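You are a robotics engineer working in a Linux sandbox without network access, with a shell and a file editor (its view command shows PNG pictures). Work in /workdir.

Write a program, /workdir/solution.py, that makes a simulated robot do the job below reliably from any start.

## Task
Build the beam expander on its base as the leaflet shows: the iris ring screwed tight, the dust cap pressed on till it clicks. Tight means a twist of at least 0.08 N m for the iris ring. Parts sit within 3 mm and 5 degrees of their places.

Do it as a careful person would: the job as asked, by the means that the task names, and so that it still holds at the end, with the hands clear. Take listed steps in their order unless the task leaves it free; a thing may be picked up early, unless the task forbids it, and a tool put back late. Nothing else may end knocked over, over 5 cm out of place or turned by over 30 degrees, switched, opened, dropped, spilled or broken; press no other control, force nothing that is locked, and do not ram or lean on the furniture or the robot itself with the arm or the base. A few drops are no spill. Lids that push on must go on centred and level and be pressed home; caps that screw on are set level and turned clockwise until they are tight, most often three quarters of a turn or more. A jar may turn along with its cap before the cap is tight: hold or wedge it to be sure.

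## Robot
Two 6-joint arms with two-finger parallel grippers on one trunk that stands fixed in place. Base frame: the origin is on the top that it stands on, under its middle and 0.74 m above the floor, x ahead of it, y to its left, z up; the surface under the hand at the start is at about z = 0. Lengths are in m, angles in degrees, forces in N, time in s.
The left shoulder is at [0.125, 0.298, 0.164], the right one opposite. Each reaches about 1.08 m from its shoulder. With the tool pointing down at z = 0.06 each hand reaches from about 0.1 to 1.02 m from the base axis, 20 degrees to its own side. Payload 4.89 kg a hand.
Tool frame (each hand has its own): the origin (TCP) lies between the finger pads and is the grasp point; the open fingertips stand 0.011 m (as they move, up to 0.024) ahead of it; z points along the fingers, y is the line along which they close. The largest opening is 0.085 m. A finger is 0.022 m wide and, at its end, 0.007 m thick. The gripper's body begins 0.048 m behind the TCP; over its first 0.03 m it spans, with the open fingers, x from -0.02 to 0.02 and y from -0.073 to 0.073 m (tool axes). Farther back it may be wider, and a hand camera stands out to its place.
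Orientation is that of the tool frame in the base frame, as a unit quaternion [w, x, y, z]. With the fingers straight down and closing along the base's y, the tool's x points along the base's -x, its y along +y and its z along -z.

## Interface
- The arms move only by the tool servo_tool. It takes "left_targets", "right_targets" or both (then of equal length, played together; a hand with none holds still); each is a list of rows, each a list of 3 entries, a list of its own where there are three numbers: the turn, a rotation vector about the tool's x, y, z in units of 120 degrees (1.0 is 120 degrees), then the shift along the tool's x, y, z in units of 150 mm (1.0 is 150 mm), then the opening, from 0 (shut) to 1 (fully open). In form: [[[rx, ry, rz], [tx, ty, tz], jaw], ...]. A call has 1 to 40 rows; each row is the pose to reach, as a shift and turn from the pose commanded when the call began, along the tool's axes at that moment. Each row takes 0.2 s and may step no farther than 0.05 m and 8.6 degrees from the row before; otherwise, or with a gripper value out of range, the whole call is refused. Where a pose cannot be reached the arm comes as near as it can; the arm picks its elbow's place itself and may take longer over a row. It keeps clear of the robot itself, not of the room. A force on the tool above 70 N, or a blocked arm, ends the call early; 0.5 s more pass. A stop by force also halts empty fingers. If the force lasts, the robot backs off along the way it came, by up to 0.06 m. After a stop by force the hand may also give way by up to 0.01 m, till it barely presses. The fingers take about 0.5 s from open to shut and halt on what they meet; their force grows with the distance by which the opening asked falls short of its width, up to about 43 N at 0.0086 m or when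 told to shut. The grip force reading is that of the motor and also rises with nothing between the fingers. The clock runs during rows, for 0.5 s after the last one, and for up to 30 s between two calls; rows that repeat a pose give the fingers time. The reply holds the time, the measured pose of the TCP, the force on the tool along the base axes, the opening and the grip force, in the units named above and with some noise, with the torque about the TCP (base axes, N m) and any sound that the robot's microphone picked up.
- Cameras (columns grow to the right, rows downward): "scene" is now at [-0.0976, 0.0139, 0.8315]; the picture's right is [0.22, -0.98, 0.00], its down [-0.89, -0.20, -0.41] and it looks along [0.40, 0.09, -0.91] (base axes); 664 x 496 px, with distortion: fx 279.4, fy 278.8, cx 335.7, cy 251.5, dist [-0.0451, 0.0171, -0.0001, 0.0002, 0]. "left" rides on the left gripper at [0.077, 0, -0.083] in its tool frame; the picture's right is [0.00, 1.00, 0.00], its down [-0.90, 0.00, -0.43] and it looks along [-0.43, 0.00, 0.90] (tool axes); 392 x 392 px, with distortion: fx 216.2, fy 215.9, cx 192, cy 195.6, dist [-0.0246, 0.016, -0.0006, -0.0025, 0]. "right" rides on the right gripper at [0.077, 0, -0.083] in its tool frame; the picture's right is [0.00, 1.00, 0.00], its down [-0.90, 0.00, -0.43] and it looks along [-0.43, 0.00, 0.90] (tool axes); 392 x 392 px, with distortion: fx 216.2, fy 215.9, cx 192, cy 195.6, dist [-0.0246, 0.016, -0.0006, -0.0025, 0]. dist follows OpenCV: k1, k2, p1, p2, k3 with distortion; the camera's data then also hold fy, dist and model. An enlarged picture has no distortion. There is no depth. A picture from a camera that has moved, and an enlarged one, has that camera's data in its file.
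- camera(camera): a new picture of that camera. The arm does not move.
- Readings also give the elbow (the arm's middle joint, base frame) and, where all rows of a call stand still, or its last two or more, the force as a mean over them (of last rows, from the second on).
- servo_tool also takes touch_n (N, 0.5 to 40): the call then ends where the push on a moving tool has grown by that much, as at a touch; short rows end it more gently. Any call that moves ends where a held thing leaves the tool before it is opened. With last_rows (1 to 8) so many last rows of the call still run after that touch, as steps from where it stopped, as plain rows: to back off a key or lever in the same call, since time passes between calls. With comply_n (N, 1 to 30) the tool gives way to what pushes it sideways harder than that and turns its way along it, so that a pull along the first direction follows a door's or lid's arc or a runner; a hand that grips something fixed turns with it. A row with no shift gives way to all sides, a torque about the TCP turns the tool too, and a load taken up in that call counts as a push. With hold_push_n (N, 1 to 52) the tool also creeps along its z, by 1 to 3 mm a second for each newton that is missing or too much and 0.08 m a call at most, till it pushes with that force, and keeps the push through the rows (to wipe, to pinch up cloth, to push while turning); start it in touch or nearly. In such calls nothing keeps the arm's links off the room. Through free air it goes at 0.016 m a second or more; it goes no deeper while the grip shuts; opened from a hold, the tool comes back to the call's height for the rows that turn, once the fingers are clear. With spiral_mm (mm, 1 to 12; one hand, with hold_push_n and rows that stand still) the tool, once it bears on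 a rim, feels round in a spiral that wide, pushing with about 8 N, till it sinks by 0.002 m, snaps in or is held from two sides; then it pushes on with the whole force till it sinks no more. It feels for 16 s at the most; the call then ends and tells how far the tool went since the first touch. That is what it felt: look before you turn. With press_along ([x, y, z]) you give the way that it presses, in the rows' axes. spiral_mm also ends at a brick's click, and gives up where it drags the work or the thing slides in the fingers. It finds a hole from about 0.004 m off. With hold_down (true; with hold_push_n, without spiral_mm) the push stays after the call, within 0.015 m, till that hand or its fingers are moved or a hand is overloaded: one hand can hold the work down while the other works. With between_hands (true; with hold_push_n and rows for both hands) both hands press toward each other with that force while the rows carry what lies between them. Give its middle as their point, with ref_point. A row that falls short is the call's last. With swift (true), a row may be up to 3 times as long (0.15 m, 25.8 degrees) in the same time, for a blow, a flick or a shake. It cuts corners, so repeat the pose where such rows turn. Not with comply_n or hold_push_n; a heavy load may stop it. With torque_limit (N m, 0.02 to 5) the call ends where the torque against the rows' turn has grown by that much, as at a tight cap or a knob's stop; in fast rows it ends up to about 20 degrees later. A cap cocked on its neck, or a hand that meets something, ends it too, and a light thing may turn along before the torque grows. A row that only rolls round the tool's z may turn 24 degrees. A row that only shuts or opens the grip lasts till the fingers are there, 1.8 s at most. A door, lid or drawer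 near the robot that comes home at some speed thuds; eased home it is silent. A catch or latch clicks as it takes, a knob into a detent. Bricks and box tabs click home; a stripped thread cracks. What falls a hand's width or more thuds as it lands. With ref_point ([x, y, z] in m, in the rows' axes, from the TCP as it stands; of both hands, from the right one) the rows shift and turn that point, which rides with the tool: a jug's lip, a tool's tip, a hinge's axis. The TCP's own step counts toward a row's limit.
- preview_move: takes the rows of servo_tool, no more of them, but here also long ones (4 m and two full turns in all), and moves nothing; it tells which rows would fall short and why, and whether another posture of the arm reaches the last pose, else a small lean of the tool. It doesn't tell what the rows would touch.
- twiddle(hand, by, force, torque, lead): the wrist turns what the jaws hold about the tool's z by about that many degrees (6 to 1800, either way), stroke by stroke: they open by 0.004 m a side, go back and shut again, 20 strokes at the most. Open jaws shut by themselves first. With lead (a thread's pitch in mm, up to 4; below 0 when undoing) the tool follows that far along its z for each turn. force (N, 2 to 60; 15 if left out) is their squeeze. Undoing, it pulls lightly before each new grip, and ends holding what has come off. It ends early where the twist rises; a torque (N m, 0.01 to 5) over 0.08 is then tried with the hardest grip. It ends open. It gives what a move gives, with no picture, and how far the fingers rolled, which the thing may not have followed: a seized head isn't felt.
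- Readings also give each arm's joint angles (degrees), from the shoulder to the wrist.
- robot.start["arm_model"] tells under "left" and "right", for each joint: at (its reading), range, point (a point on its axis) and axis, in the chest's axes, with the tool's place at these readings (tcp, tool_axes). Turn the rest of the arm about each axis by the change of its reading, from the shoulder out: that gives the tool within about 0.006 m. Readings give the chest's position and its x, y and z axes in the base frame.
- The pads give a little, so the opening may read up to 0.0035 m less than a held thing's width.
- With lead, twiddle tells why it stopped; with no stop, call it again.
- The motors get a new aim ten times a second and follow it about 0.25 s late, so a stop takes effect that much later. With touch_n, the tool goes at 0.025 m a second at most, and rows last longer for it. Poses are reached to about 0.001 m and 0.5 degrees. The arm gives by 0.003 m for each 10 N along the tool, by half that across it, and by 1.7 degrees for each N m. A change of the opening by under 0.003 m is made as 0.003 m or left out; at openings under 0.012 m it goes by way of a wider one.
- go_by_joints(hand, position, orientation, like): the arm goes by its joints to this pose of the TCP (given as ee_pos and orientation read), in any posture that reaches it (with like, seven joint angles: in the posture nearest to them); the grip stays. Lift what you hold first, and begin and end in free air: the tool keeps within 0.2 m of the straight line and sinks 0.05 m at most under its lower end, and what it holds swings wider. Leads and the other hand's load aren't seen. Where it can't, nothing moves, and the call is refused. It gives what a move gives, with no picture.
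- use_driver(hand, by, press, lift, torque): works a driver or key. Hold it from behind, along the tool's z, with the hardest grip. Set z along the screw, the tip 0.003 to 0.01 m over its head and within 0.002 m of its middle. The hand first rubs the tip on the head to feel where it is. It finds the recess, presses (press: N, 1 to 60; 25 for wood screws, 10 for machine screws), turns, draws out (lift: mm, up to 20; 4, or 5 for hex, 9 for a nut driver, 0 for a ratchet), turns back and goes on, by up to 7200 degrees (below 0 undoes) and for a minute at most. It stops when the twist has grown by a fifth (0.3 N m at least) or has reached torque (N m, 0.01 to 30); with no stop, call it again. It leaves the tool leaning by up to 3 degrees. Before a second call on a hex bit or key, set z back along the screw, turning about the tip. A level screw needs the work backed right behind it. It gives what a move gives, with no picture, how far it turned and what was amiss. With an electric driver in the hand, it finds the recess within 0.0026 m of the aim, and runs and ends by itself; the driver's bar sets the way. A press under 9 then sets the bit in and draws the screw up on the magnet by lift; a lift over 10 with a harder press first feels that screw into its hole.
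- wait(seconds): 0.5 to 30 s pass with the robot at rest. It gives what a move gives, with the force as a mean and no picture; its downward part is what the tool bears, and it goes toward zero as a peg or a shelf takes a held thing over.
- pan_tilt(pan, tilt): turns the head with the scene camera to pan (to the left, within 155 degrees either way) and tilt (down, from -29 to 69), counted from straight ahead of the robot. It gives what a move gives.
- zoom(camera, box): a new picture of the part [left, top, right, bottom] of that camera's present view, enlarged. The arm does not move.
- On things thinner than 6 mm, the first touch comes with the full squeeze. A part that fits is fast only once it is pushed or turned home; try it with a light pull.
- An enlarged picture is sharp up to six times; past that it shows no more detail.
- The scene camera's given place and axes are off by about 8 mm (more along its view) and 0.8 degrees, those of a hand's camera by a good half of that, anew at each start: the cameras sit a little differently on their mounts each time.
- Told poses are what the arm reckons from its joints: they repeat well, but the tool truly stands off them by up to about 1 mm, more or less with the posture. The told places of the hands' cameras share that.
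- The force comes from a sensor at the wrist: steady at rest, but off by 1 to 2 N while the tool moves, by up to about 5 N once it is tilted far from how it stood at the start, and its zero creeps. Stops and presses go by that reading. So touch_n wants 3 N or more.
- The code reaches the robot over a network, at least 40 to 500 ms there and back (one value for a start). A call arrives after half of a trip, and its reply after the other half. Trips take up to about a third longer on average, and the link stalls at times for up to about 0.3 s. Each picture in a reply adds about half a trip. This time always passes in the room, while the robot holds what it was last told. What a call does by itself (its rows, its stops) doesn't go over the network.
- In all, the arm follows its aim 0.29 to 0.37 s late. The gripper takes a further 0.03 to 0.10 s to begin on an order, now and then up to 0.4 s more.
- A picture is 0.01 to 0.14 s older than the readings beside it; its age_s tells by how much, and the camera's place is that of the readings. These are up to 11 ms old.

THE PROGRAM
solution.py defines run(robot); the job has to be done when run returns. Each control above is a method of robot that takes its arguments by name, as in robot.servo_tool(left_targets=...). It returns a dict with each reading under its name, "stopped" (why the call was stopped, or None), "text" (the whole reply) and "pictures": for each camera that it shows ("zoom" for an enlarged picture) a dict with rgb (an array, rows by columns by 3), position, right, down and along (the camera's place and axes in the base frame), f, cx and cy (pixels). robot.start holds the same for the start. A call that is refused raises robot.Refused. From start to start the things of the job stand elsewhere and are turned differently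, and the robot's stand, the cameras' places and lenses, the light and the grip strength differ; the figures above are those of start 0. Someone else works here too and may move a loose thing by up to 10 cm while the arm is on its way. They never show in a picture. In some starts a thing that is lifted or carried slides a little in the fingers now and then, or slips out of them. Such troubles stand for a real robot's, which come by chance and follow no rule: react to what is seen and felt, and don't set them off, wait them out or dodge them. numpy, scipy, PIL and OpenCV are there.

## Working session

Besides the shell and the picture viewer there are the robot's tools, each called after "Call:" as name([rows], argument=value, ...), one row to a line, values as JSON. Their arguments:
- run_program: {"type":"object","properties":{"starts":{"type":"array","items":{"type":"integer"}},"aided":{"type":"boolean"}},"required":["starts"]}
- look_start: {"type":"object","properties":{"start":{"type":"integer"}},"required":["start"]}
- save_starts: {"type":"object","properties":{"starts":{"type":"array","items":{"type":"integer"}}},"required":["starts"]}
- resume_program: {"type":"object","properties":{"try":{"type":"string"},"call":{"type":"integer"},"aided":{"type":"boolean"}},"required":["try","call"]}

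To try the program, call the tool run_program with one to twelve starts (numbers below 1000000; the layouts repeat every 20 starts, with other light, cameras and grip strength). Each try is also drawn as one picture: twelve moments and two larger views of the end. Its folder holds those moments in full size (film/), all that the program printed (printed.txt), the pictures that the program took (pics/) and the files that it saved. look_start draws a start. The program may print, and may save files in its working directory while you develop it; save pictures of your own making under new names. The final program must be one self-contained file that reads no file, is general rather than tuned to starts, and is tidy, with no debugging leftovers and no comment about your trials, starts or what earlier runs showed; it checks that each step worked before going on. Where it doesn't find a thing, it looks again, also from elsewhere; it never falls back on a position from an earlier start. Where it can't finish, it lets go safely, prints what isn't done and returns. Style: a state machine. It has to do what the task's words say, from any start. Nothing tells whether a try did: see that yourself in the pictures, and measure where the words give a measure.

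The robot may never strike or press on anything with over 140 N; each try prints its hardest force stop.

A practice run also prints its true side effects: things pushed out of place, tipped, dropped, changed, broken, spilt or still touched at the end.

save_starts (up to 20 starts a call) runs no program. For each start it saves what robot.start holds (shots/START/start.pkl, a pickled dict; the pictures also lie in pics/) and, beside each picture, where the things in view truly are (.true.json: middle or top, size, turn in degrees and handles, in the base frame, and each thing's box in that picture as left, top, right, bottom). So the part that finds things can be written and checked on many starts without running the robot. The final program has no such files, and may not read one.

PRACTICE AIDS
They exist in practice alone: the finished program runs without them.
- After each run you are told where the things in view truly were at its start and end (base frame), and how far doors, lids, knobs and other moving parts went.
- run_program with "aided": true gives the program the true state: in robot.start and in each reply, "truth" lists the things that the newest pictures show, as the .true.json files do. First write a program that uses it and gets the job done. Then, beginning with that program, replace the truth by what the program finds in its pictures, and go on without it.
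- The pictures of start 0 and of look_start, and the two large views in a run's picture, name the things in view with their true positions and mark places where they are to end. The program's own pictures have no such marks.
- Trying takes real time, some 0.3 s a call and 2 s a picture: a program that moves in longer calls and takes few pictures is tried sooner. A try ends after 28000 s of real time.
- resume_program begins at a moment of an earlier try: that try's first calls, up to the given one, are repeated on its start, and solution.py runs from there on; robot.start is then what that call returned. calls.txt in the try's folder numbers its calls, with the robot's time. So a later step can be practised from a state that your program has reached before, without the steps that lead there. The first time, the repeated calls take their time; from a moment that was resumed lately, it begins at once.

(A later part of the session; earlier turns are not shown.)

```bash
cd /workdir/dev; cat p40_arm.py p50_bench.py
```

```text
# ---------------------------------------------------------------- arms

FULL_OPENING = 85.0
SHOULDER_HEIGHT, UPPER_ARM, FOREARM, WRIST_OFFSET, WRIST_LINK, HAND_LENGTH = 164, 425, 392, 134, 100, 242
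NEAREST_REACH, ARM_SPANS, ROLL_LIMIT = 268, (160, 795), 166
PARK_HEIGHT = 430.0


class Trouble(Exception):
    """A step did not work out; the state machine decides what to try next."""


class Dropped(Trouble):
    """The part has left the fingers."""


class Unseen(Trouble):
    """A picture does not show what it should."""


def hand_spheres(opening):
    """The gripper and its camera as spheres (x, y, z, radius) in the tool's frame."""
    half, tip = opening / 2, fingertip(opening)
    side = [(6, half + 4, tip - 6, 6), (-6, half + 4, tip - 6, 6), (0, half + 6, tip - 22, 12),
            (0, half + 17, tip - 48, 17), (0, half / 2 + 42, -48, 17), (0, 58, -70, 18), (0, 22, -85, 25)]
    middle = [(0, 0, -72, 26), (0, 0, -115, 42), (0, 0, -160, 44), (0, 0, -200, 44), (-40, 0, -103, 26),
              (79, 0, -100, 27), (52, 0, -112, 14)]
    return np.array(side + [(x, -y, z, r) for x, y, z, r in side] + middle, float)


def gap_between(spheres, others):
    return (np.linalg.norm(spheres[:, None, :3] - others[:, :3], axis=2) - spheres[:, 3:] - others[:, 3]).min()


class Hand:
    """One arm with its gripper and camera."""

    def __init__(self, robot, side):
        self.robot, self.side = robot, side
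        self.inward = 1 if side == "right" else -1
        self.foot = 1000 * np.array([*robot.start["arm_model"][side]["point"][0][:2], 0])
        self.mount = CAMERA_MOUNT
        self.rest = self._high_pose(-self.inward * 145, 540)
        self.calibrated = self.parked = self.clicked = False
        self.load = None          # the part in the fingers, posed in the tool's frame
        self.asked_opening = FULL_OPENING
        self._read(robot.start)
        self.aim = self.pose

    # Readings

    def _read(self, reply):
        w, x, y, z = reply[self.side + "_orientation"]
        self.pose = frame(1000 * np.array(reply[self.side + "_ee_pos"]), Rotation.from_quat([x, y, z, w]).as_matrix())
        self.opening = 1000 * reply[self.side + "_width"]
        self.force = np.array(reply[self.side + "_wrist_force"])
        self.moment = np.array(reply[self.side + "_moment"])
        self.stopped, self.text = reply["stopped"], reply["text"]
        self.clicked |= any(line.startswith("heard") and ("snap" in line or "click" in line)
                            for line in self.text.splitlines())

    def wait(self, seconds=0.5):
        self._read(self.robot.wait(seconds=seconds))

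    def look(self, point, radius):
        """An enlarged picture of what lies within radius of a point."""
        lens = self.robot.start["pictures"][self.side]
        q = apply(inverse(self.pose @ self.mount), point)
        size = np.array(lens["rgb"].shape[1::-1])
        half = np.clip(lens["f"] * radius * np.linalg.norm(q) / q[2] ** 2, size.min() / 12, size.min() / 2)
        middle = np.clip([lens["cx"], lens["cy"]] + lens["f"] * q[:2] / q[2], half, size - half)
        box = [int(v) for v in np.r_[middle - half, middle + half]]
        picture = self.robot.zoom(camera=self.side, box=box)["pictures"]["zoom"]
        tool = frame(self.pose[:3, 3], camera_pose(picture)[:3, :3] @ CAMERA_MOUNT[:3, :3].T)
        return View(picture, tool @ self.mount, tool)

    def screens(self, with_load=False):
        """What of the hand may hide things from its camera."""
        load = [(self.load.kind.shape, self.pose @ self.load.pose)] if with_load and self.load else []
        return [(fingers(self.opening), self.pose)] + load

    # Kinematics

    def posture(self, T):
        """The arm's joints (shoulder, elbow, three of the wrist), its heading and the last joint's angle."""
        wrist = T[:3, 3] - HAND_LENGTH * T[:3, 2]
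        out = (wrist - self.foot) * [1, 1, 0]
        reach = max(np.linalg.norm(out), WRIST_OFFSET + 1)
        bearing = heading(out) - self.inward * np.degrees(np.arcsin(WRIST_OFFSET / reach))
        ahead, left = rot(Z, bearing)[:, :2].T
        link = unit(np.cross(T[:3, 2], left))
        bend = wrist - WRIST_LINK * link
        first = bend - self.inward * WRIST_OFFSET * left
        shoulder = self.foot + SHOULDER_HEIGHT * Z
        span = np.clip(np.linalg.norm(first - shoulder), 100, UPPER_ARM + FOREARM - 1)
        along = (UPPER_ARM ** 2 - FOREARM ** 2 + span ** 2) / (2 * span)
        line = unit(first - shoulder)
        elbow = shoulder + along * line + np.sqrt(max(UPPER_ARM ** 2 - along ** 2, 0)) * np.cross(line, left)
        roll = np.degrees(np.arctan2(T[:3, 1] @ link, -T[:3, 0] @ link))
        return (shoulder + self.inward * WRIST_OFFSET * left, elbow, first, bend, wrist), bearing, roll

    def reaches(self, T):
        (shoulder, _, first, bend, wrist), _, roll = self.posture(T)
        nearest = NEAREST_REACH - np.clip(wrist[2] - HAND_LENGTH - 60, 0, 120) / 4
        return (np.linalg.norm((wrist - self.foot)[:2]) > nearest and bend[2] > 65 and abs(roll) < ROLL_LIMIT
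                and ARM_SPANS[0] < np.linalg.norm(first - shoulder) < ARM_SPANS[1])

    def strain(self, T):
        """How awkward a pose is: near the end of the last joint's range, or of the arm's reach."""
        (shoulder, _, first, _, _), _, roll = self.posture(T)
        return abs(roll) / 60 + max(np.linalg.norm(first - shoulder) - 700, 0) / 20

    def raised(self, T, height):
        """The pose taken up to a height, and as far towards the arm's foot as it must be to stay in reach."""
        out = unit((T[:3, 3] - HAND_LENGTH * T[:3, 2] - self.foot) * [1, 1, 0])
        poses = [shifted(T, (height - T[2, 3]) * Z - back * out) for back in range(0, 200, 15)]
        return next(filter(self.reaches, poses), poses[0])

    def spheres(self, T, opening):
        """The hand, the wrist with the forearm, and the upper arm, each as spheres in the base frame."""
        (shoulder, elbow, first, bend, wrist), _, _ = self.posture(T)
        own = hand_spheres(opening)
        top = elbow + shoulder - self.foot - SHOULDER_HEIGHT * Z
        links = [(wrist, bend, 3, 52), (bend, first, 4, 52), (first, elbow, 8, 48), (top, (top + shoulder) / 2, 5, 62)]
        links = [np.c_[np.linspace(a, b, count), np.full(count, r)] for a, b, count, r in links]
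        return np.c_[apply(T, own[:, :3]), own[:, 3]], np.vstack(links[:-1]), links[-1]

    def path(self, A, B, step=40.0, turn=7.5, round_foot=False):
        """Poses from A to B, straight or round the arm's foot, turning the way that the last joint allows."""
        (_, from_bearing, from_roll), (_, to_bearing, to_roll) = self.posture(A), self.posture(B)
        swing = wrap(to_bearing) - wrap(from_bearing)
        spin = wrap(tool_yaw(B) - tool_yaw(A) - swing + to_roll - from_roll) + swing - to_roll + from_roll
        rest = rotvec(A[:3, :3].T @ rot(Z, -spin) @ B[:3, :3])
        a, b = A[:3, 3] - self.foot, B[:3, 3] - self.foot
        arc = wrap(heading(b) - heading(a) - swing) + swing if round_foot else 0.0
        b = rot(Z, -arc) @ b
        length = np.linalg.norm(b - a) + abs(np.radians(arc)) * max(np.linalg.norm(a[:2]), np.linalg.norm(b[:2]))
        count = int(np.ceil(max(length / step, (abs(spin) + np.linalg.norm(rest)) / turn, 1)))
        shares = np.arange(1, count + 1) / count
        if count > 2 and step > 10:
            speeds = np.r_[0.3, 0.7, np.ones(count - 2), 0.7, 0.3]
            shares = np.cumsum(speeds) / speeds.sum()
        return [frame(self.foot + rot(Z, s * arc) @ (a + s * (b - a)), rot(Z, s * spin) @ A[:3, :3] @ rot(rest, s))
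                for s in shares]

    # Motion

    def _rows(self, poses):
        steps = [inverse(self.aim) @ T for T in poses]
        jaw = float(np.clip(self.asked_opening / FULL_OPENING, 0, 1))
        return {self.side + "_targets": [[(rotvec(S[:3, :3]) / 120).tolist(), (S[:3, 3] / 150).tolist(), jaw]
                                         for S in steps]}

    def play(self, poses, **options):
        """Run through the poses.  Returns False if a touch or a twist ended the move early."""
        while poses:
            turned = [np.linalg.norm(rotvec(self.aim[:3, :3].T @ T[:3, :3])) > 165 for T in poses[:40]]
            count = turned.index(True) if any(turned) else len(turned)
            self._read(self.robot.servo_tool(**self._rows(poses[:count]), **options))
            if self.load and self.opening < self.asked_opening + 1.2:
                self.aim, lost, self.load = self.pose, self.load, None
                raise Dropped(f"the {lost.kind.name} slipped out of the fingers")
            if self.stopped:
                self.aim = self.pose
                return False
            goal, poses = poses[count - 1], poses[count:]
            self._track(goal, options)
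        return True

    def _track(self, goal, options):
        """The rows count from the commanded pose, which is not told: follow it through the readings' scatter."""
        gap = inverse(goal) @ self.pose
        if "hold_push_n" in options or np.linalg.norm(gap[:3, 3]) > 3 or "out of reach" in self.text:
            self.aim = self.pose
        elif "touch_n" in options:
            self.aim = goal
        else:
            self.aim = nudged(goal, np.clip(np.r_[gap[:3, 3], rotvec(gap[:3, :3])], -1, 1) * np.repeat([0.3, 0.1], 3))

    def follow(self, legs, step):
        """Move freely along (goal, whether round the foot) legs and come to rest at the last goal."""
        poses, start = [], self.aim
        for goal, round_foot in legs:
            poses += self.path(start, goal, step, round_foot=round_foot)
            start = goal
        self.parked = False
        if not self.play(poses + [goal]):
            raise Trouble(f"the {self.side} arm was stopped: {self.stopped}")
        gap = inverse(goal) @ self.pose
        if np.linalg.norm(gap[:3, 3]) > 5 or np.linalg.norm(rotvec(gap[:3, :3])) > 3:
            raise Trouble(f"the {self.side} arm fell short of its goal")

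    def go(self, goal, step=40.0):
        self.follow([(goal, False)], step)

    def feel(self, *legs, force=5.0):
        """Move along (goal, mm a row) legs till the push has grown by force.  Returns True if it did."""
        poses, start = [], self.aim
        for goal, step in legs:
            poses += self.path(start, goal, step)
            start = goal
        return not self.play(poses, touch_n=force)

    def set_opening(self, opening):
        self.asked_opening = opening
        self.play([self.aim] * 2)

    def grip(self, part):
        """Shut on a part and take it as the load; the pads bring its axis into their middle plane."""
        width = part.kind.shape.width
        self.set_opening(width - 4.5)
        if not -2.5 < self.opening - width < 1.5:
            self.set_opening(width + 10)
            raise Trouble(f"the fingers did not get the {part.kind.name}")
        held = Part(part.kind, inverse(self.pose) @ part.pose)
        axis, middle = held.pose[:3, 2], held.middle()
        held.pose = shifted(turned(held.pose, turn_onto(axis, axis * [1, 0, 1]), middle), -middle[1] * Y)
        self.load, self.clicked = held, False

    def grip_by_feel(self, part):
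        """Shut step by step on a part whose pose is only roughly known, and take it as the load."""
        shape, opening = part.kind.shape, self.asked_opening
        while self.opening < self.asked_opening + 2.5 and self.asked_opening > 0:
            self.set_opening(max(self.asked_opening - 3.5, 0))
        if not 3 < self.opening < 1.5 * shape.width + 3:
            self.set_opening(opening)
            raise Trouble(f"the fingers did not get the {part.kind.name}")
        self.load = Part(part.kind, inverse(self.pose) @ part.pose)

    def release(self, gap=8.0):
        self.load = None
        self.set_opening(self.opening + 1 + gap)

    def tighten(self, torque, lead):
        """Turn what lies between the fingers clockwise.  Returns True if the twist rose to the torque."""
        self.load = None
        self._read(self.robot.twiddle(hand=self.side, by=1440, force=15, torque=torque, lead=lead))
        self.aim, self.asked_opening = self.pose, self.opening
        return "torque asked" in (self.stopped or "")

    def push(self, force):
        self.play([self.aim] * 10, hold_push_n=force)

    def back_off(self, height):
        """Go straight up from a contact, in which the arm has given way by an unknown amount."""
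        self.play(self.path(self.aim, shifted(self.aim, height * Z), 8) + [shifted(self.aim, height * Z)])
        self.aim = self.pose

    def _high_pose(self, bearing, reach=400):
        return pointing_down(self.foot + rot(Z, bearing) @ (reach * X) + PARK_HEIGHT * Z, bearing)

    def park(self):
        """Swing the arm back over its own side, out of the other arm's way and of the head camera's view."""
        if not self.parked:
            front = self._high_pose(np.clip(heading(self.aim[:3, 3] - self.foot), -50, 50))
            up = self.raised(self.aim, max(self.aim[2, 3], 330))
            behind = self._high_pose(-self.inward * 130)
            self.follow([(up, False), (front, False), (behind, True), (self.rest, False)], 44)
            self.parked = True

    def unpark(self):
        if self.parked:
            self.follow([(self._high_pose(-self.inward * 130), False), (self._high_pose(self.inward * 35), True)], 44)


# ---------------------------------------------------------------- the bench

MAST = [(0, 0, 52, 65), *[(x, 0, 36, 112) for x in (48, 0, -48, -96)],
        *[(-0.23 * (z - 140), 0, 24, z) for z in range(160, 900, 40)]]
HEAD_AREA = np.array([-40, -640]), np.array([790, 640])
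SEARCH_RANGE = 135
LIKELY_PART = 0.35


class Bench:
    """What stands on the table.  Obstacles are posts: (x, y, radius, top)."""

    def __init__(self, robot):
        self.robot = robot
        self.hands = [Hand(robot, "right"), Hand(robot, "left")]
        self.base = self.stand = None
        self.built = []                # posed in the base's own frame
        self.loose, self.leaflet, self.surroundings = [], [], []
        self.head_error = np.zeros(3)
        self.spoilt = []               # tool poses that have led to trouble
        self.doubted = []              # parts that a close look did not bear out
        self.strays = []               # of the last plan: (kind, patch) for what may be a missing part

    def tower(self, *more):
        """The base with what has been built on it, in the base's own frame."""
        return Assembly([(BASE.shape, np.eye(4))] + [(part.kind.shape, part.pose) for part in (*self.built, *more)])

    def missing(self):
        """How many parts of each kind are neither built in nor known to lie somewhere."""
        return Counter(kind for kind, _ in STEPS) - Counter(part.kind for part in self.built + self.loose)

    def floor(self, point):
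        """The height of what a part over this point lies on."""
        if np.linalg.norm(point[:2] - self.base[:2, 3]) < 55:
            return 12.0
        on_stand = self.stand and np.all(abs(apply(inverse(self.stand.pose), point)[:2]) < (68, 18))
        return 26.0 if on_stand else 0.0

    # Finding things

    def head_plan(self):
        """The table as the head camera sees it, joined from enlarged pictures."""
        self.robot.pan_tilt(pan=0, tilt=62)
        lens = self.robot.camera(camera="scene")["pictures"]["scene"]
        whole = View(lens, camera_pose(lens))
        corners = whole.project(np.array([[a[0], b[1], 0] for a in HEAD_AREA for b in HEAD_AREA]))
        first, size = np.maximum(corners.min(0), 0), whole.size / 5
        last = np.minimum(corners.max(0), whole.size) - size
        columns, rows = (np.linspace(a, b, 1 + int(np.ceil((b - a) / (n - 6)))) for a, b, n in zip(first, last, size))
        boxes = [[int(k) for k in (u, v, u + size[0], v + size[1])] for u in columns for v in rows]
        tiles = [self.robot.zoom(camera="scene", box=box)["pictures"]["zoom"] for box in boxes]
        return Plan([View(tile, shifted(camera_pose(tile), self.head_error)) for tile in tiles], *HEAD_AREA)

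    def hand_plan(self, hand, point):
        """The table round a point, as a hand's camera sees it from above."""
        view = hand.look(point, 1.2 * SEARCH_RANGE)
        plan = Plan([view], point[:2] - SEARCH_RANGE, point[:2] + SEARCH_RANGE)
        plan.exclude(self.leaflet)
        return plan

    def survey(self):
        """Find the leaflet, the base, the rod stand and the loose parts with the head camera."""
        for hand in self.hands:
            hand.park()
        plan = self.head_plan()
        self.leaflet, self.surroundings = plan.leaflet(), plan.surroundings()
        plan.exclude(self.leaflet)
        self._find_base(plan)
        hidden, self.loose = [part for part in self.loose if not plan.shows(part.middle())], []
        self.gather(plan)
        self.loose += [part for part in hidden if self.missing()[part.kind] and self._vacant(part)]

    def _find_base(self, plan):
        yaws = np.arange(-42, 45, 6) + (0 if self.base is None else yaw_of(self.base))
        fits = [locate(plan, self.tower(), [upright(T[:3, 3], yaw) for yaw in yaws], 8, (4, 4, 0, 0, 0, 5))
                for T in plan.spot(BASE, UPRIGHT, 2)]
        fit = max(fits, key=lambda fit: fit.score, default=Fit(None))
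        if self.base is None:
            if fit.score < GOOD_FIT:
                raise Trouble("the base is not in view")
            green = cv2.blur(plan.masks["green"].astype(np.float32), (13, 13))
            self.base = max((fit.pose @ upright((0, 0, 0), turn) for turn in (0, 90, 180, 270)),
                            key=lambda T: plan.sample(green, plan.project(apply(T, [FIBRE_TIP]))))
        elif fit.score > GOOD_FIT and apart(fit.pose, self.base) > 8:
            self.base = fit.pose

    def _find_rods(self, plan):
        """Find the rod stand and the rods that stand in it."""
        worth, stand = max(plan.recognise(STAND, [UPRIGHT]), key=lambda entry: entry[0], default=(0, None))
        if worth > LIKELY_PART:
            self.stand, self.loose = stand, [part for part in self.loose if not part.is_standing_rod()]
        for at in STAND_HOLES * bool(self.stand):
            rod = Part(ROD, self.stand.pose @ upright((*at, 4)))
            screens = [(STAND.shape, self.stand.pose), (self.tower(), self.base)]
            if self.missing()[ROD] and self._vacant(rod):
                if refine([plan], ROD.shape, rod.pose, (2, 2, 0, 2, 2, 0), screens, pivot=10).score > GOOD_FIT:
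                    self.loose.append(rod)

    def gather(self, plan):
        """Take the missing parts that a plan shows in among the loose ones."""
        plan.exclude([(*self.base[:2, 3], 29, self.tower().height)])
        if self.missing()[ROD]:
            self._find_rods(plan)
        plan.exclude([post for part in self._standing_about() for post in part.posts()])
        found = [entry for kind in self.missing()
                 for entry in plan.recognise(kind, [LYING] if kind is ROD else [UPRIGHT, LYING], self.floor)]
        for worth, part in sorted(found, key=lambda entry: -entry[0]):
            if worth > LIKELY_PART and self.missing()[part.kind] and self._vacant(part) and self._lies_flat(part):
                self.loose.append(part)
        plan.exclude([post for post in self.posts() if 12 < post[3] < 300])
        self.strays = [(kind, patch) for kind in self.missing() if kind.colour != "pale" for patch in plan.patches(kind)]
        plan.exclude([(*self.base[:2, 3], 56, 12)])
        self.strays += [(kind, patch) for kind in self.missing() if kind.colour == "pale" for patch in plan.patches(kind)]

    def _vacant(self, part):
        return all(np.linalg.norm(part.middle() - other.middle()) > 20 for other in self.loose)

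    def _lies_flat(self, part):
        if part.kind is ROD:
            spine, posts = part.spine(), self.posts()
            if (np.linalg.norm(spine[:, None, :2] - posts[:, :2], axis=2) < posts[:, 2] - 2).any():
                return False
        return not any(other.pitch() % 180 == part.pitch() % 180 and np.linalg.norm(other.middle() - part.middle()) < 12
                       for other in self.doubted)

    def _standing_about(self):
        return self.loose + [self.stand] * bool(self.stand)

    def correct_head(self, error):
        """Move all that the head camera has seen by the error that a hand's camera has found."""
        self.head_error = self.head_error + error
        for posts in (self.leaflet, self.surroundings):
            posts[:] = [np.add(post, [*error[:2], 0, 0]) for post in posts]
        for part in self._standing_about():
            part.pose = shifted(part.pose, error)

    # Keeping clear

    def posts(self, but=None):
        """All obstacles but one part, or but the base with what is on it."""
        posts = [*MAST, *self.leaflet, *self.surroundings] + [(*hand.foot[:2], 85, 240) for hand in self.hands]
        posts += [post for part in self._standing_about() if part is not but for post in part.posts()]
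        if but is not BASE:
            posts += [(*apply(self.base, x * X)[:2], radius, top) for x, radius, top in BASE_POSTS]
            posts += [post for part in self.built for post in Part(part.kind, self.base @ part.pose).posts()]
        return np.array(posts, float)

    def room(self, hand, poses, opening, posts, load=None):
        """The least gap from the arm (with a load) at these poses to the posts, to the other arm and to itself."""
        arms = [hand.spheres(T, opening) for T in poses]
        spheres = np.vstack([*map(np.vstack, arms), *(Part(load.kind, T @ load.pose).spine() for T in poses if load)])
        aside = np.linalg.norm(spheres[:, None, :2] - posts[:, :2], axis=2) - posts[:, 2]
        above = spheres[:, 2:3] - posts[:, 3]
        gaps = np.where((aside > 0) & (above > 0), np.hypot(aside, above), np.maximum(aside, above)).min(1)
        other = next(other for other in self.hands if other is not hand)
        return min((gaps - spheres[:, 3]).min(),
                   gap_between(spheres, np.vstack(other.spheres(other.rest, FULL_OPENING))) - 15,
                   *(gap_between(own, upper_arm) - 26 for own, _, upper_arm in arms))

    def rated(self, hand, options, opening, but=None, load=None, enough=16.0):
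        """The options (each a list of tool poses) that can be had, with a rating: the roomiest and handiest first."""
        rated, posts = [], self.posts(but)
        for poses in options:
            if all(hand.reaches(T) for T in poses):
                room = self.room(hand, poses, opening, posts, load)
                strain = max(hand.strain(T) for T in poses)
                spoilt = sum(apart(T, poses[0]) < 30 and np.linalg.norm(rotvec(T[:3, :3].T @ poses[0][:3, :3])) < 20
                             for T in self.spoilt)
                if room > 1:
                    rated.append((min(room, enough) - strain - 8 * spoilt, poses))
        return sorted(rated, key=lambda entry: -entry[0])

    def best(self, hand, options, opening, but=None):
        return next(iter(self.rated(hand, options, opening, but)), (-np.inf, None))

    def best_hand(self, options, opening=FULL_OPENING):
        """The hand that does best at one of these tool poses, and the pose; or None twice."""
        rated = [(*self.best(hand, [[T] for T in options], opening), hand) for hand in self.hands]
        _, poses, hand = max(rated, key=lambda entry: entry[0] - 4 * entry[2].parked)
        return (hand, poses[0]) if poses else (None, None)

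    def use(self, hand):
        """Only one arm is over the table at a time."""
        for other in self.hands:
            if other is not hand:
                other.park()
        hand.unpark()

    def travel(self, hand, goal, margin=14.0):
        """Go up, across and down to the goal, by the lowest way that is clear."""
        start, load, posts, ways = hand.aim, hand.load, self.posts(), []

        def room(poses):
            return self.room(hand, poses, hand.asked_opening, posts, load)

        lowest = 185.0
        if load:
            lowest = 45 + max(T[2, 3] - Part(load.kind, T @ load.pose).heights()[0] for T in (start, goal))
        at_ends = min(margin, room([start, goal]) - 1)
        for height in np.arange(max(goal[2, 3], lowest), 490, 20):
            up, over = hand.raised(start, max(height, start[2, 3])), hand.raised(goal, height)
            up_and_down = room(hand.path(start, up, 25) + hand.path(over, goal, 25))
            for round_foot in (False, True):
                poses = hand.path(up, over, 25, 12, round_foot)
                across = room(poses) if all(hand.reaches(T) for T in poses[1:]) else -np.inf
                if min(across, up_and_down) >= min(at_ends, 2):
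                    ways.append((min(across - margin, up_and_down - at_ends, 0), height, up, over, round_foot))
            if any(way[0] == 0 for way in ways):
                break
        if not ways:
            raise Trouble(f"the {hand.side} arm has no clear way")
        _, _, up, over, round_foot = max(ways, key=lambda way: way[0] - way[1] / 100)
        legs = [(T, T is over and round_foot) for T, before in ((up, start), (over, up), (goal, over))
                if T is goal or not np.allclose(T, before, atol=1e-3)]
        hand.follow(legs, step=30 if load else 42)
```

```bash
cd /workdir/dev; cat p35_kit.py p36_survey.py p60_calib.py
```

```text
# ---------------------------------------------------------------- the kit

UPRIGHT, LYING, UPSIDE_DOWN = 0, 90, 180


@dataclass(frozen=True, eq=False)
class Kind:
    """A sort of part and the way it is put on."""
    name: str
    shape: Shape
    colour: str
    low: float = 2.0         # how far above its underside the fingertips stay
    entry: float = 0.0       # how far above its seat it first meets what guides it
    tilts: tuple = (0,)      # the tool's tilts with which it can be seated
    square: bool = False
    proud: float = 0.0       # how far above its seat it rests before it is fastened

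    @property
    def radius(self):
        return self.shape.width * (0.68 if self.square else 0.5)

    def reversed(self, pose):
        """The pose of such a part in the same place, end for end."""
        return pose @ frame(self.shape.height * Z, rot(Y, 180))

    def resting(self, at, yaw=0.0, pitch=UPRIGHT, floor=0.0):
        """The pose of such a part with its middle over a point."""
        middle = floor + (self.shape.width if pitch == LYING else self.shape.height) / 2
        return upright((*at[:2], middle), yaw) @ frame(R=rot(Y, pitch)) @ frame(-self.shape.height / 2 * Z)


BASE = Kind("base", base_shape(), "any", square=True)
STAND = Kind("rod stand", stand_shape(), "pale", square=True)
GREEN = Kind("green lens cell", cell_shape(), "green", low=6, entry=5)
GOLD = Kind("gold waveplate cell", cell_shape(), "yellow", low=9.5, entry=5)
PURPLE = Kind("purple lens cell", cell_shape(), "purple", low=6.5, entry=5)
SHORT_TUBE = Kind("short lens tube", tube_shape(15), "black", low=5, entry=10)
LONG_TUBE = Kind("long lens tube", tube_shape(30), "black", low=22, entry=10)
ROD = Kind("cage rod", rod_shape(), "pale", low=97, entry=28, tilts=(0, 15, 30, 55))
RED = Kind("red cage plate", plate_shape(False), "red", entry=82, tilts=(43,), square=True)
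BLUE = Kind("blue cage plate", plate_shape(False), "blue", low=2.5, entry=40, square=True)
SILVER = Kind("silver end plate", plate_shape(True), "pale", low=2.5, entry=12, square=True)
IRIS = Kind("iris ring", iris_shape(), "plain", low=4, entry=7, proud=3.1)
CAP = Kind("dust cap", cap_shape(), "yellow", low=3, entry=7, proud=1.5)
ONE_WAY = (RED, BLUE, SILVER, IRIS, CAP)        # of the others, either end may be up

# The leaflet's steps: what goes on, and where its underside sits on the base.
STEPS = [(GREEN, (0, 0, 49)), (SHORT_TUBE, (0, 0, 54)), *[(ROD, (*at, 26)) for at in ROD_HOLES],
         (RED, (0, 0, 69)), (GOLD, (0, 0, 76.7)), (LONG_TUBE, (0, 0, 81.7)), (BLUE, (0, 0, 111.7)),
         (PURPLE, (0, 0, 119.4)), (SHORT_TUBE, (0, 0, 124.4)), (SILVER, (0, 0, 139.4)),
         (IRIS, (0, 0, 152.1)), (CAP, (0, 0, 166.1))]


@dataclass(eq=False)
class Part:
    kind: Kind
    pose: np.ndarray

    def middle(self):
        return apply(self.pose, self.kind.shape.height / 2 * Z)

    def heights(self):
        """How low and how high it reaches."""
        z = apply(self.pose, self.kind.shape.hull)[:, 2]
        return z.min(), z.max()

    def pitch(self):
        return 90 * round(lean_of(self.pose) / 90)

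    def is_standing_rod(self):
        return self.kind is ROD and self.pitch() != LYING

    def spine(self):
        """The part as spheres along its axis."""
        height, radius = self.kind.shape.height, self.kind.radius
        count = int(np.ceil(height / max(radius, 10)))
        return np.c_[apply(self.pose, np.outer((np.arange(count) + 0.5) / count * height, Z)), np.full(count, radius)]

    def posts(self):
        """The part as upright cylinders: (x, y, radius, top)."""
        if self.kind is STAND:
            return [(*apply(self.pose, x * X)[:2], 22, 27) for x in np.linspace(-54, 54, 7)]
        if self.pitch() != LYING:
            return [(*self.middle()[:2], self.kind.radius, self.heights()[1])]
        return [(x, y, r + 2, z + r) for x, y, z, r in self.spine()]


# ---------------------------------------------------------------- finding things on the table

PLAN_SCALE = 1.5
TABLE_COLOUR = np.array([0.40, 0.49, 0.51], np.float32)
HUES = {"red": (0, 18), "yellow": (45, 22), "green": (135, 30), "blue": (222, 20), "purple": (280, 30)}


def hsv(rgb):
    return cv2.split(cv2.cvtColor(rgb, cv2.COLOR_RGB2HSV))


def joined(views, lens, axes, size):
    """Views from one place, blended into the picture of a camera with this lens and these axes."""
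    total = np.zeros((*size[::-1], 4), np.float32)
    for view in views:
        own = np.array([[view.f, 0, view.centre[0]], [0, view.f, view.centre[1]], [0, 0, 1]])
        weight = np.outer(*(np.bartlett(n) for n in view.size[::-1]))[..., None]
        total += cv2.warpPerspective(np.dstack([view.rgb * weight, weight]).astype(np.float32),
                                     lens @ axes.T @ view.camera[:3, :3] @ np.linalg.inv(own), size)
    return cv2.convertScaleAbs(total[..., :3] / (total[..., 3:] + 1e-6))


class Plan(View):
    """Views from one place, joined into one that looks straight down on a stretch of the table."""

    def __init__(self, views, low, high):
        eye, axes = views[0].camera[:3, 3], np.array([-Y, -X, -Z]).T
        size = (PLAN_SCALE * np.subtract(high, low)[::-1]).astype(int)
        f, (cy, cx) = PLAN_SCALE * eye[2], PLAN_SCALE * (high - eye[:2])
        rgb = joined(views, np.array([[f, 0, cx], [0, f, cy], [0, 0, 1]]), axes, size)
        super().__init__(dict(rgb=rgb, f=f, cx=cx, cy=cy), frame(eye, axes))
        rgb = cv2.GaussianBlur(rgb / np.float32(255), (0, 0), 0.8)
        bare = self._bare(rgb)
        rgb *= self._evening_out(rgb, bare)
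        self.masks = self._sort_colours(rgb)
        patches = cv2.findContours(ndimage.binary_opening(bare, iterations=3).astype(np.uint8),
                                   cv2.RETR_EXTERNAL, cv2.CHAIN_APPROX_SIMPLE)[0]
        self.table = max(patches, key=cv2.contourArea, default=np.zeros((1, 1, 2)))[:, 0]
        self.free = ndimage.binary_erosion(self._filled(self.table), iterations=int(10 * PLAN_SCALE))

    @staticmethod
    def _bare(rgb):
        hue, strength, value = hsv(rgb)
        return (abs(hue - 190) < 35) & (abs(strength - 0.22) < 0.14) & (value > 0.2)

    def _evening_out(self, rgb, bare):
        """The gains that give the bare table the same colour everywhere, whatever the light."""
        light = np.dstack([cv2.resize(channel * bare, self.size // 24, interpolation=cv2.INTER_AREA)
                           for channel in (*cv2.split(rgb), np.float32(1))])
        light = cv2.GaussianBlur(light, (0, 0), 1.5) + 1e-3 * light.mean((0, 1)) + 1e-9
        return cv2.resize(TABLE_COLOUR * light[..., 3:] / light[..., :3], self.size)

    @staticmethod
    def _sort_colours(rgb):
        hue, strength, value = hsv(rgb)
        masks = {name: (strength > 0.42) & (value > 0.13) & (abs(wrap(hue - middle)) < half)
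                 for name, (middle, half) in HUES.items()}
        vivid = ndimage.binary_dilation(np.any(list(masks.values()), 0), iterations=2)
        masks["black"] = ~vivid & (value < 0.29)
        masks["pale"] = ~vivid & (value >= 0.29) & (rgb[..., 0] > 0.93 * rgb[..., 2])
        masks["plain"] = masks["black"] | masks["pale"]
        masks["any"] = vivid | masks["plain"]
        return {name: ndimage.binary_fill_holes(mask) for name, mask in masks.items()}

    def _filled(self, pixels):
        """The convex hull of some pixels, as a mask."""
        mask = np.zeros(self.size[::-1], np.uint8)
        if len(pixels):
            cv2.fillConvexPoly(mask, cv2.convexHull(np.round(np.clip(pixels, -1e4, 1e4)).astype(np.int32)), 1)
        return mask > 0

    def exclude(self, posts):
        """Look for no parts in what these posts cover."""
        ring = np.array([rot(Z, a) @ X for a in range(0, 360, 30)])
        for x, y, radius, top in posts:
            self.free &= ~self._filled(self.project(np.vstack([[x, y, z] + (radius + 3) * ring for z in (0, top)])))

    def shows(self, point):
        """Whether a point is in view over the free table."""
        pixel = self.project(point)
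        return bool(self.holds(pixel) and self.free[int(pixel[1]), int(pixel[0])])

    def surroundings(self):
        """Posts for the wall along the table's far edge, and for the shelf on the bench to its left."""
        far, left, _ = self.at_height(self.table, 0).max(0) - 10
        return [(far + 1e5, 0, 1e5, 1e4)] + [(far - 110, left + y, 140, 400) for y in (150, 300)]

    def leaflet(self):
        """Posts for the leaflet, which stands behind the work and leans back."""
        side, radius = int(150 * PLAN_SCALE), 16
        wide = cv2.morphologyEx(self.masks["any"].astype(np.uint8), cv2.MORPH_OPEN, np.ones((side // 2, side)),
                                borderType=cv2.BORDER_CONSTANT, borderValue=0)
        wide[int(self.project(380 * X)[1]):] = 0
        depth = wide.sum(0) / PLAN_SCALE
        posts = []
        for column in range(0, self.size[0], int(24 * PLAN_SCALE)):
            if depth[column] > 2 * radius:
                x, y, _ = self.at_height((column, np.flatnonzero(wide[:, column])[-1]), 0)
                posts += [(x + back, y, radius, min(2 * (back + radius), 270)) for back in range(radius, 170, 22)]
        return posts

    def spot(self, kind, pitch, count):
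        """The likeliest few poses of a part, by its outline in its colour's mask."""
        shrink = 3
        mask, free = (cv2.resize(image.astype(np.float32), None, fx=1 / shrink, fy=1 / shrink,
                                 interpolation=cv2.INTER_AREA) for image in (self.masks[kind.colour], self.free))
        reach = int(max(kind.shape.width, kind.shape.height) * 0.7 * PLAN_SCALE / shrink) + 8
        period = 180 if pitch == LYING or kind is STAND else 90 if kind.square and kind is not BASE else 1
        yaws, matches = np.arange(0, period, 3 if kind is ROD else 10), []
        for yaw in yaws:
            outline = reach - apply(kind.resting((0, 0), yaw, pitch), kind.shape.hull)[:, 1::-1] * PLAN_SCALE / shrink
            inner = cv2.fillConvexPoly(np.zeros((2 * reach + 1,) * 2, np.uint8),
                                       cv2.convexHull(np.round(outline).astype(np.int32)), 1)
            away = cv2.distanceTransform(1 - inner, cv2.DIST_L2, 3)
            outer = (away > 2) & (away < 6)
            matches.append(cv2.filter2D(mask, -1, inner / inner.sum() - outer / outer.sum()))
        match, best = np.max(matches, 0) * free, np.argmax(matches, 0)
        found = []
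        while len(found) < count and match.max() > 0.4:
            row, column = np.unravel_index(match.argmax(), match.shape)
            T = kind.resting((0, 0), yaws[best[row, column]], pitch)
            at = self.at_height(shrink * np.array([column, row]) + (shrink - 1) / 2, Part(kind, T).middle()[2])
            found.append(shifted(T, at * [1, 1, 0]))
            cv2.circle(match, (int(column), int(row)), reach // 2, 0, -1)
        return found

    def patches(self, kind):
        """Patches on the free table that have a part's colour and about its size, each as its points."""
        mask = cv2.morphologyEx((self.masks[kind.colour] & self.free).astype(np.uint8), cv2.MORPH_OPEN, np.ones((4, 4)))
        _, labels, stats, _ = cv2.connectedComponentsWithStats(mask)
        shares = stats[:, cv2.CC_STAT_AREA] / PLAN_SCALE ** 2 / kind.shape.width / max(kind.shape.width, kind.shape.height)
        return [self.at_height(np.argwhere(labels == k)[:, ::-1], 12) for k in np.flatnonzero((shares > 0.2) & (shares < 1.8))]

    def overlap(self, part):
        """How well the part's silhouette agrees with its colour's mask, from 0 to 1."""
        inner = self._filled(self.project(apply(part.pose, part.kind.shape.hull)))
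        near = cv2.dilate(inner.astype(np.uint8), np.ones((21, 21))) > 0
        mask = self.masks[part.kind.colour]
        return (mask & inner).sum() / max((mask & near | inner).sum(), 1)

    def _along_mask(self, rod):
        """A lying rod's pose from its mask: its highlight would mislead the edges."""
        near = cv2.dilate(self._filled(self.project(apply(rod, ROD.shape.hull))).astype(np.uint8), np.ones((15, 15)))
        points = self.at_height(np.argwhere(self.masks[ROD.colour] & (near > 0))[:, ::-1], rod[2, 3])
        if len(points) < 10:
            return Fit(rod)
        middle = points.mean(0)
        along = np.linalg.svd(points - middle, full_matrices=False)[2][0]
        return Fit(ROD.resting(middle, heading(along), LYING, rod[2, 3] - ROD.radius), 1.0)

    def _fitted(self, kind, T):
        part = Part(kind, T)
        if kind is ROD:
            return self._along_mask(T)
        turns = range(0, 90, 6) if kind is BASE else (-5, 0, 5) if kind.square or part.pitch() == LYING else (0,)
        poses = [T, kind.reversed(T)] if kind in ONE_WAY else [T]
        fits = [locate(self, kind.shape, [turned(pose, rot(Z, turn), part.middle()) for turn in turns], 8,
                       (4, 4, 0, 0, 0, 5), pivot=kind.shape.height / 2) for pose in poses]
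        return max(fits, key=lambda fit: fit.score + 0.1 * fit.pose[2, 2])

    def recognise(self, kind, pitches, floor=lambda point: 0.0):
        """Parts that the plan may show, each with how well it does so."""
        found = []
        for pitch in pitches:
            for T in self.spot(kind, pitch, 6):
                middle = Part(kind, T).middle()
                T = shifted(T, (middle - self.camera[:3, 3]) * floor(middle) / (middle[2] - self.camera[2, 3]))
                fit = self._fitted(kind, T)
                part = Part(kind, fit.pose)
                found.append((fit.score * self.overlap(part) ** 2, part))
        return sorted(found, key=lambda entry: -entry[0])


# ---------------------------------------------------------------- hand camera calibration

# Where the top of the base is put in the tool's frame, the tool's turn and its tilt.
CALIBRATION_VIEWS = [((40, 0, 130), 0, 0), ((0, 0, 60), 0, 0), ((70, 0, 70), 0, 0), ((30, 60, 90), 0, 0),
                     ((30, -60, 90), 0, 0), ((20, 0, 60), -80, 0), ((0, 0, 60), -40, 30), ((30, 0, 70), 0, -12),
                     ((0, 0, 60), 40, 30), ((20, 0, 60), 80, 0), ((50, 0, 60), 160, 0), ((50, 0, 60), -160, 0)]


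def adjust_mount(sightings, base):
    """The base's pose and the camera's mount that best explain edges seen from several tool poses."""
    def unpack(x):
        return upright(base[:3, 3] + x[:3], yaw_of(base) + x[3]), nudged(CAMERA_MOUNT, x[4:])

    def misfit(x):
        pose, mount = unpack(x)
        terms = [x[4:] / np.repeat([6, 1], 3), [pose[2, 3] / 0.5]]
        for edges, pixels, normals, weights in sightings:
            edges.view.camera = edges.view.tool @ mount
            off = ((edges.pixels(pose) - pixels) * normals).sum(1) / edges.view.scale(base[:3, 3]) / 0.15
            terms.append(np.sign(off) * np.sqrt(2 * (np.hypot(1, off) - 1) * weights * 3 / len(off)))
        return np.concatenate(terms)

    return unpack(least_squares(misfit, np.zeros(10)).x)


def calibrate(bench, hand):
    """Find how the hand's camera sits on its mount, and with that where the base stands."""
    shape, sightings = BASE.shape, []
    hand.asked_opening = FULL_OPENING

    def viewpoints(yaw):
        top = apply(bench.base, shape.height * Z)
        poses = [facing(top, spot, yaw + turn, tilt) for spot, turn, tilt in CALIBRATION_VIEWS]
        return [T if hand.reaches(T) and bench.room(hand, [T], FULL_OPENING, bench.posts()) > 15 else None for T in poses]

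    natural = heading(bench.base[:3, 3] - hand.foot)
    yaw = max(natural + np.array([0, -30, 30, -60, 60, -90, 90, -120, 120]),
              key=lambda yaw: sum(T is not None for T in viewpoints(yaw)[:10]))
    for index in range(len(CALIBRATION_VIEWS)):
        T = viewpoints(yaw)[index]
        if T is None or len(sightings) == 10:
            continue
        bench.travel(hand, T)
        view = hand.look(apply(bench.base, 48 * Z), 38 if sightings else 60)
        turns = (0,) if sightings else (-6, 0, 6)
        guesses = [bench.base @ upright((0, 0, 0), turn) for turn in turns]
        fit = locate(view, shape, guesses, 12 if sightings else 30, (6, 6, 8, 1, 1, 4), hand.screens())
        fit = refine([view], shape, fit.pose, (6, 6, 8, 1, 1, 4), hand.screens())
        if fit.score < GOOD_FIT:
            continue
        edges = visible_edges(view, shape, fit.pose, hand.screens())
        offsets, weights, normals = edges.find(fit.pose, 1.2)
        sightings.append((edges, edges.pixels(fit.pose) + offsets[:, None] * normals, normals, weights))
        bench.base, hand.mount = adjust_mount(sightings, upright(fit.pose[:3, 3] * [1, 1, 0], yaw_of(fit.pose)))
    if len(sightings) < 6:
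        raise Trouble(f"the {hand.side} camera saw the base too seldom")
    hand.calibrated = True
```

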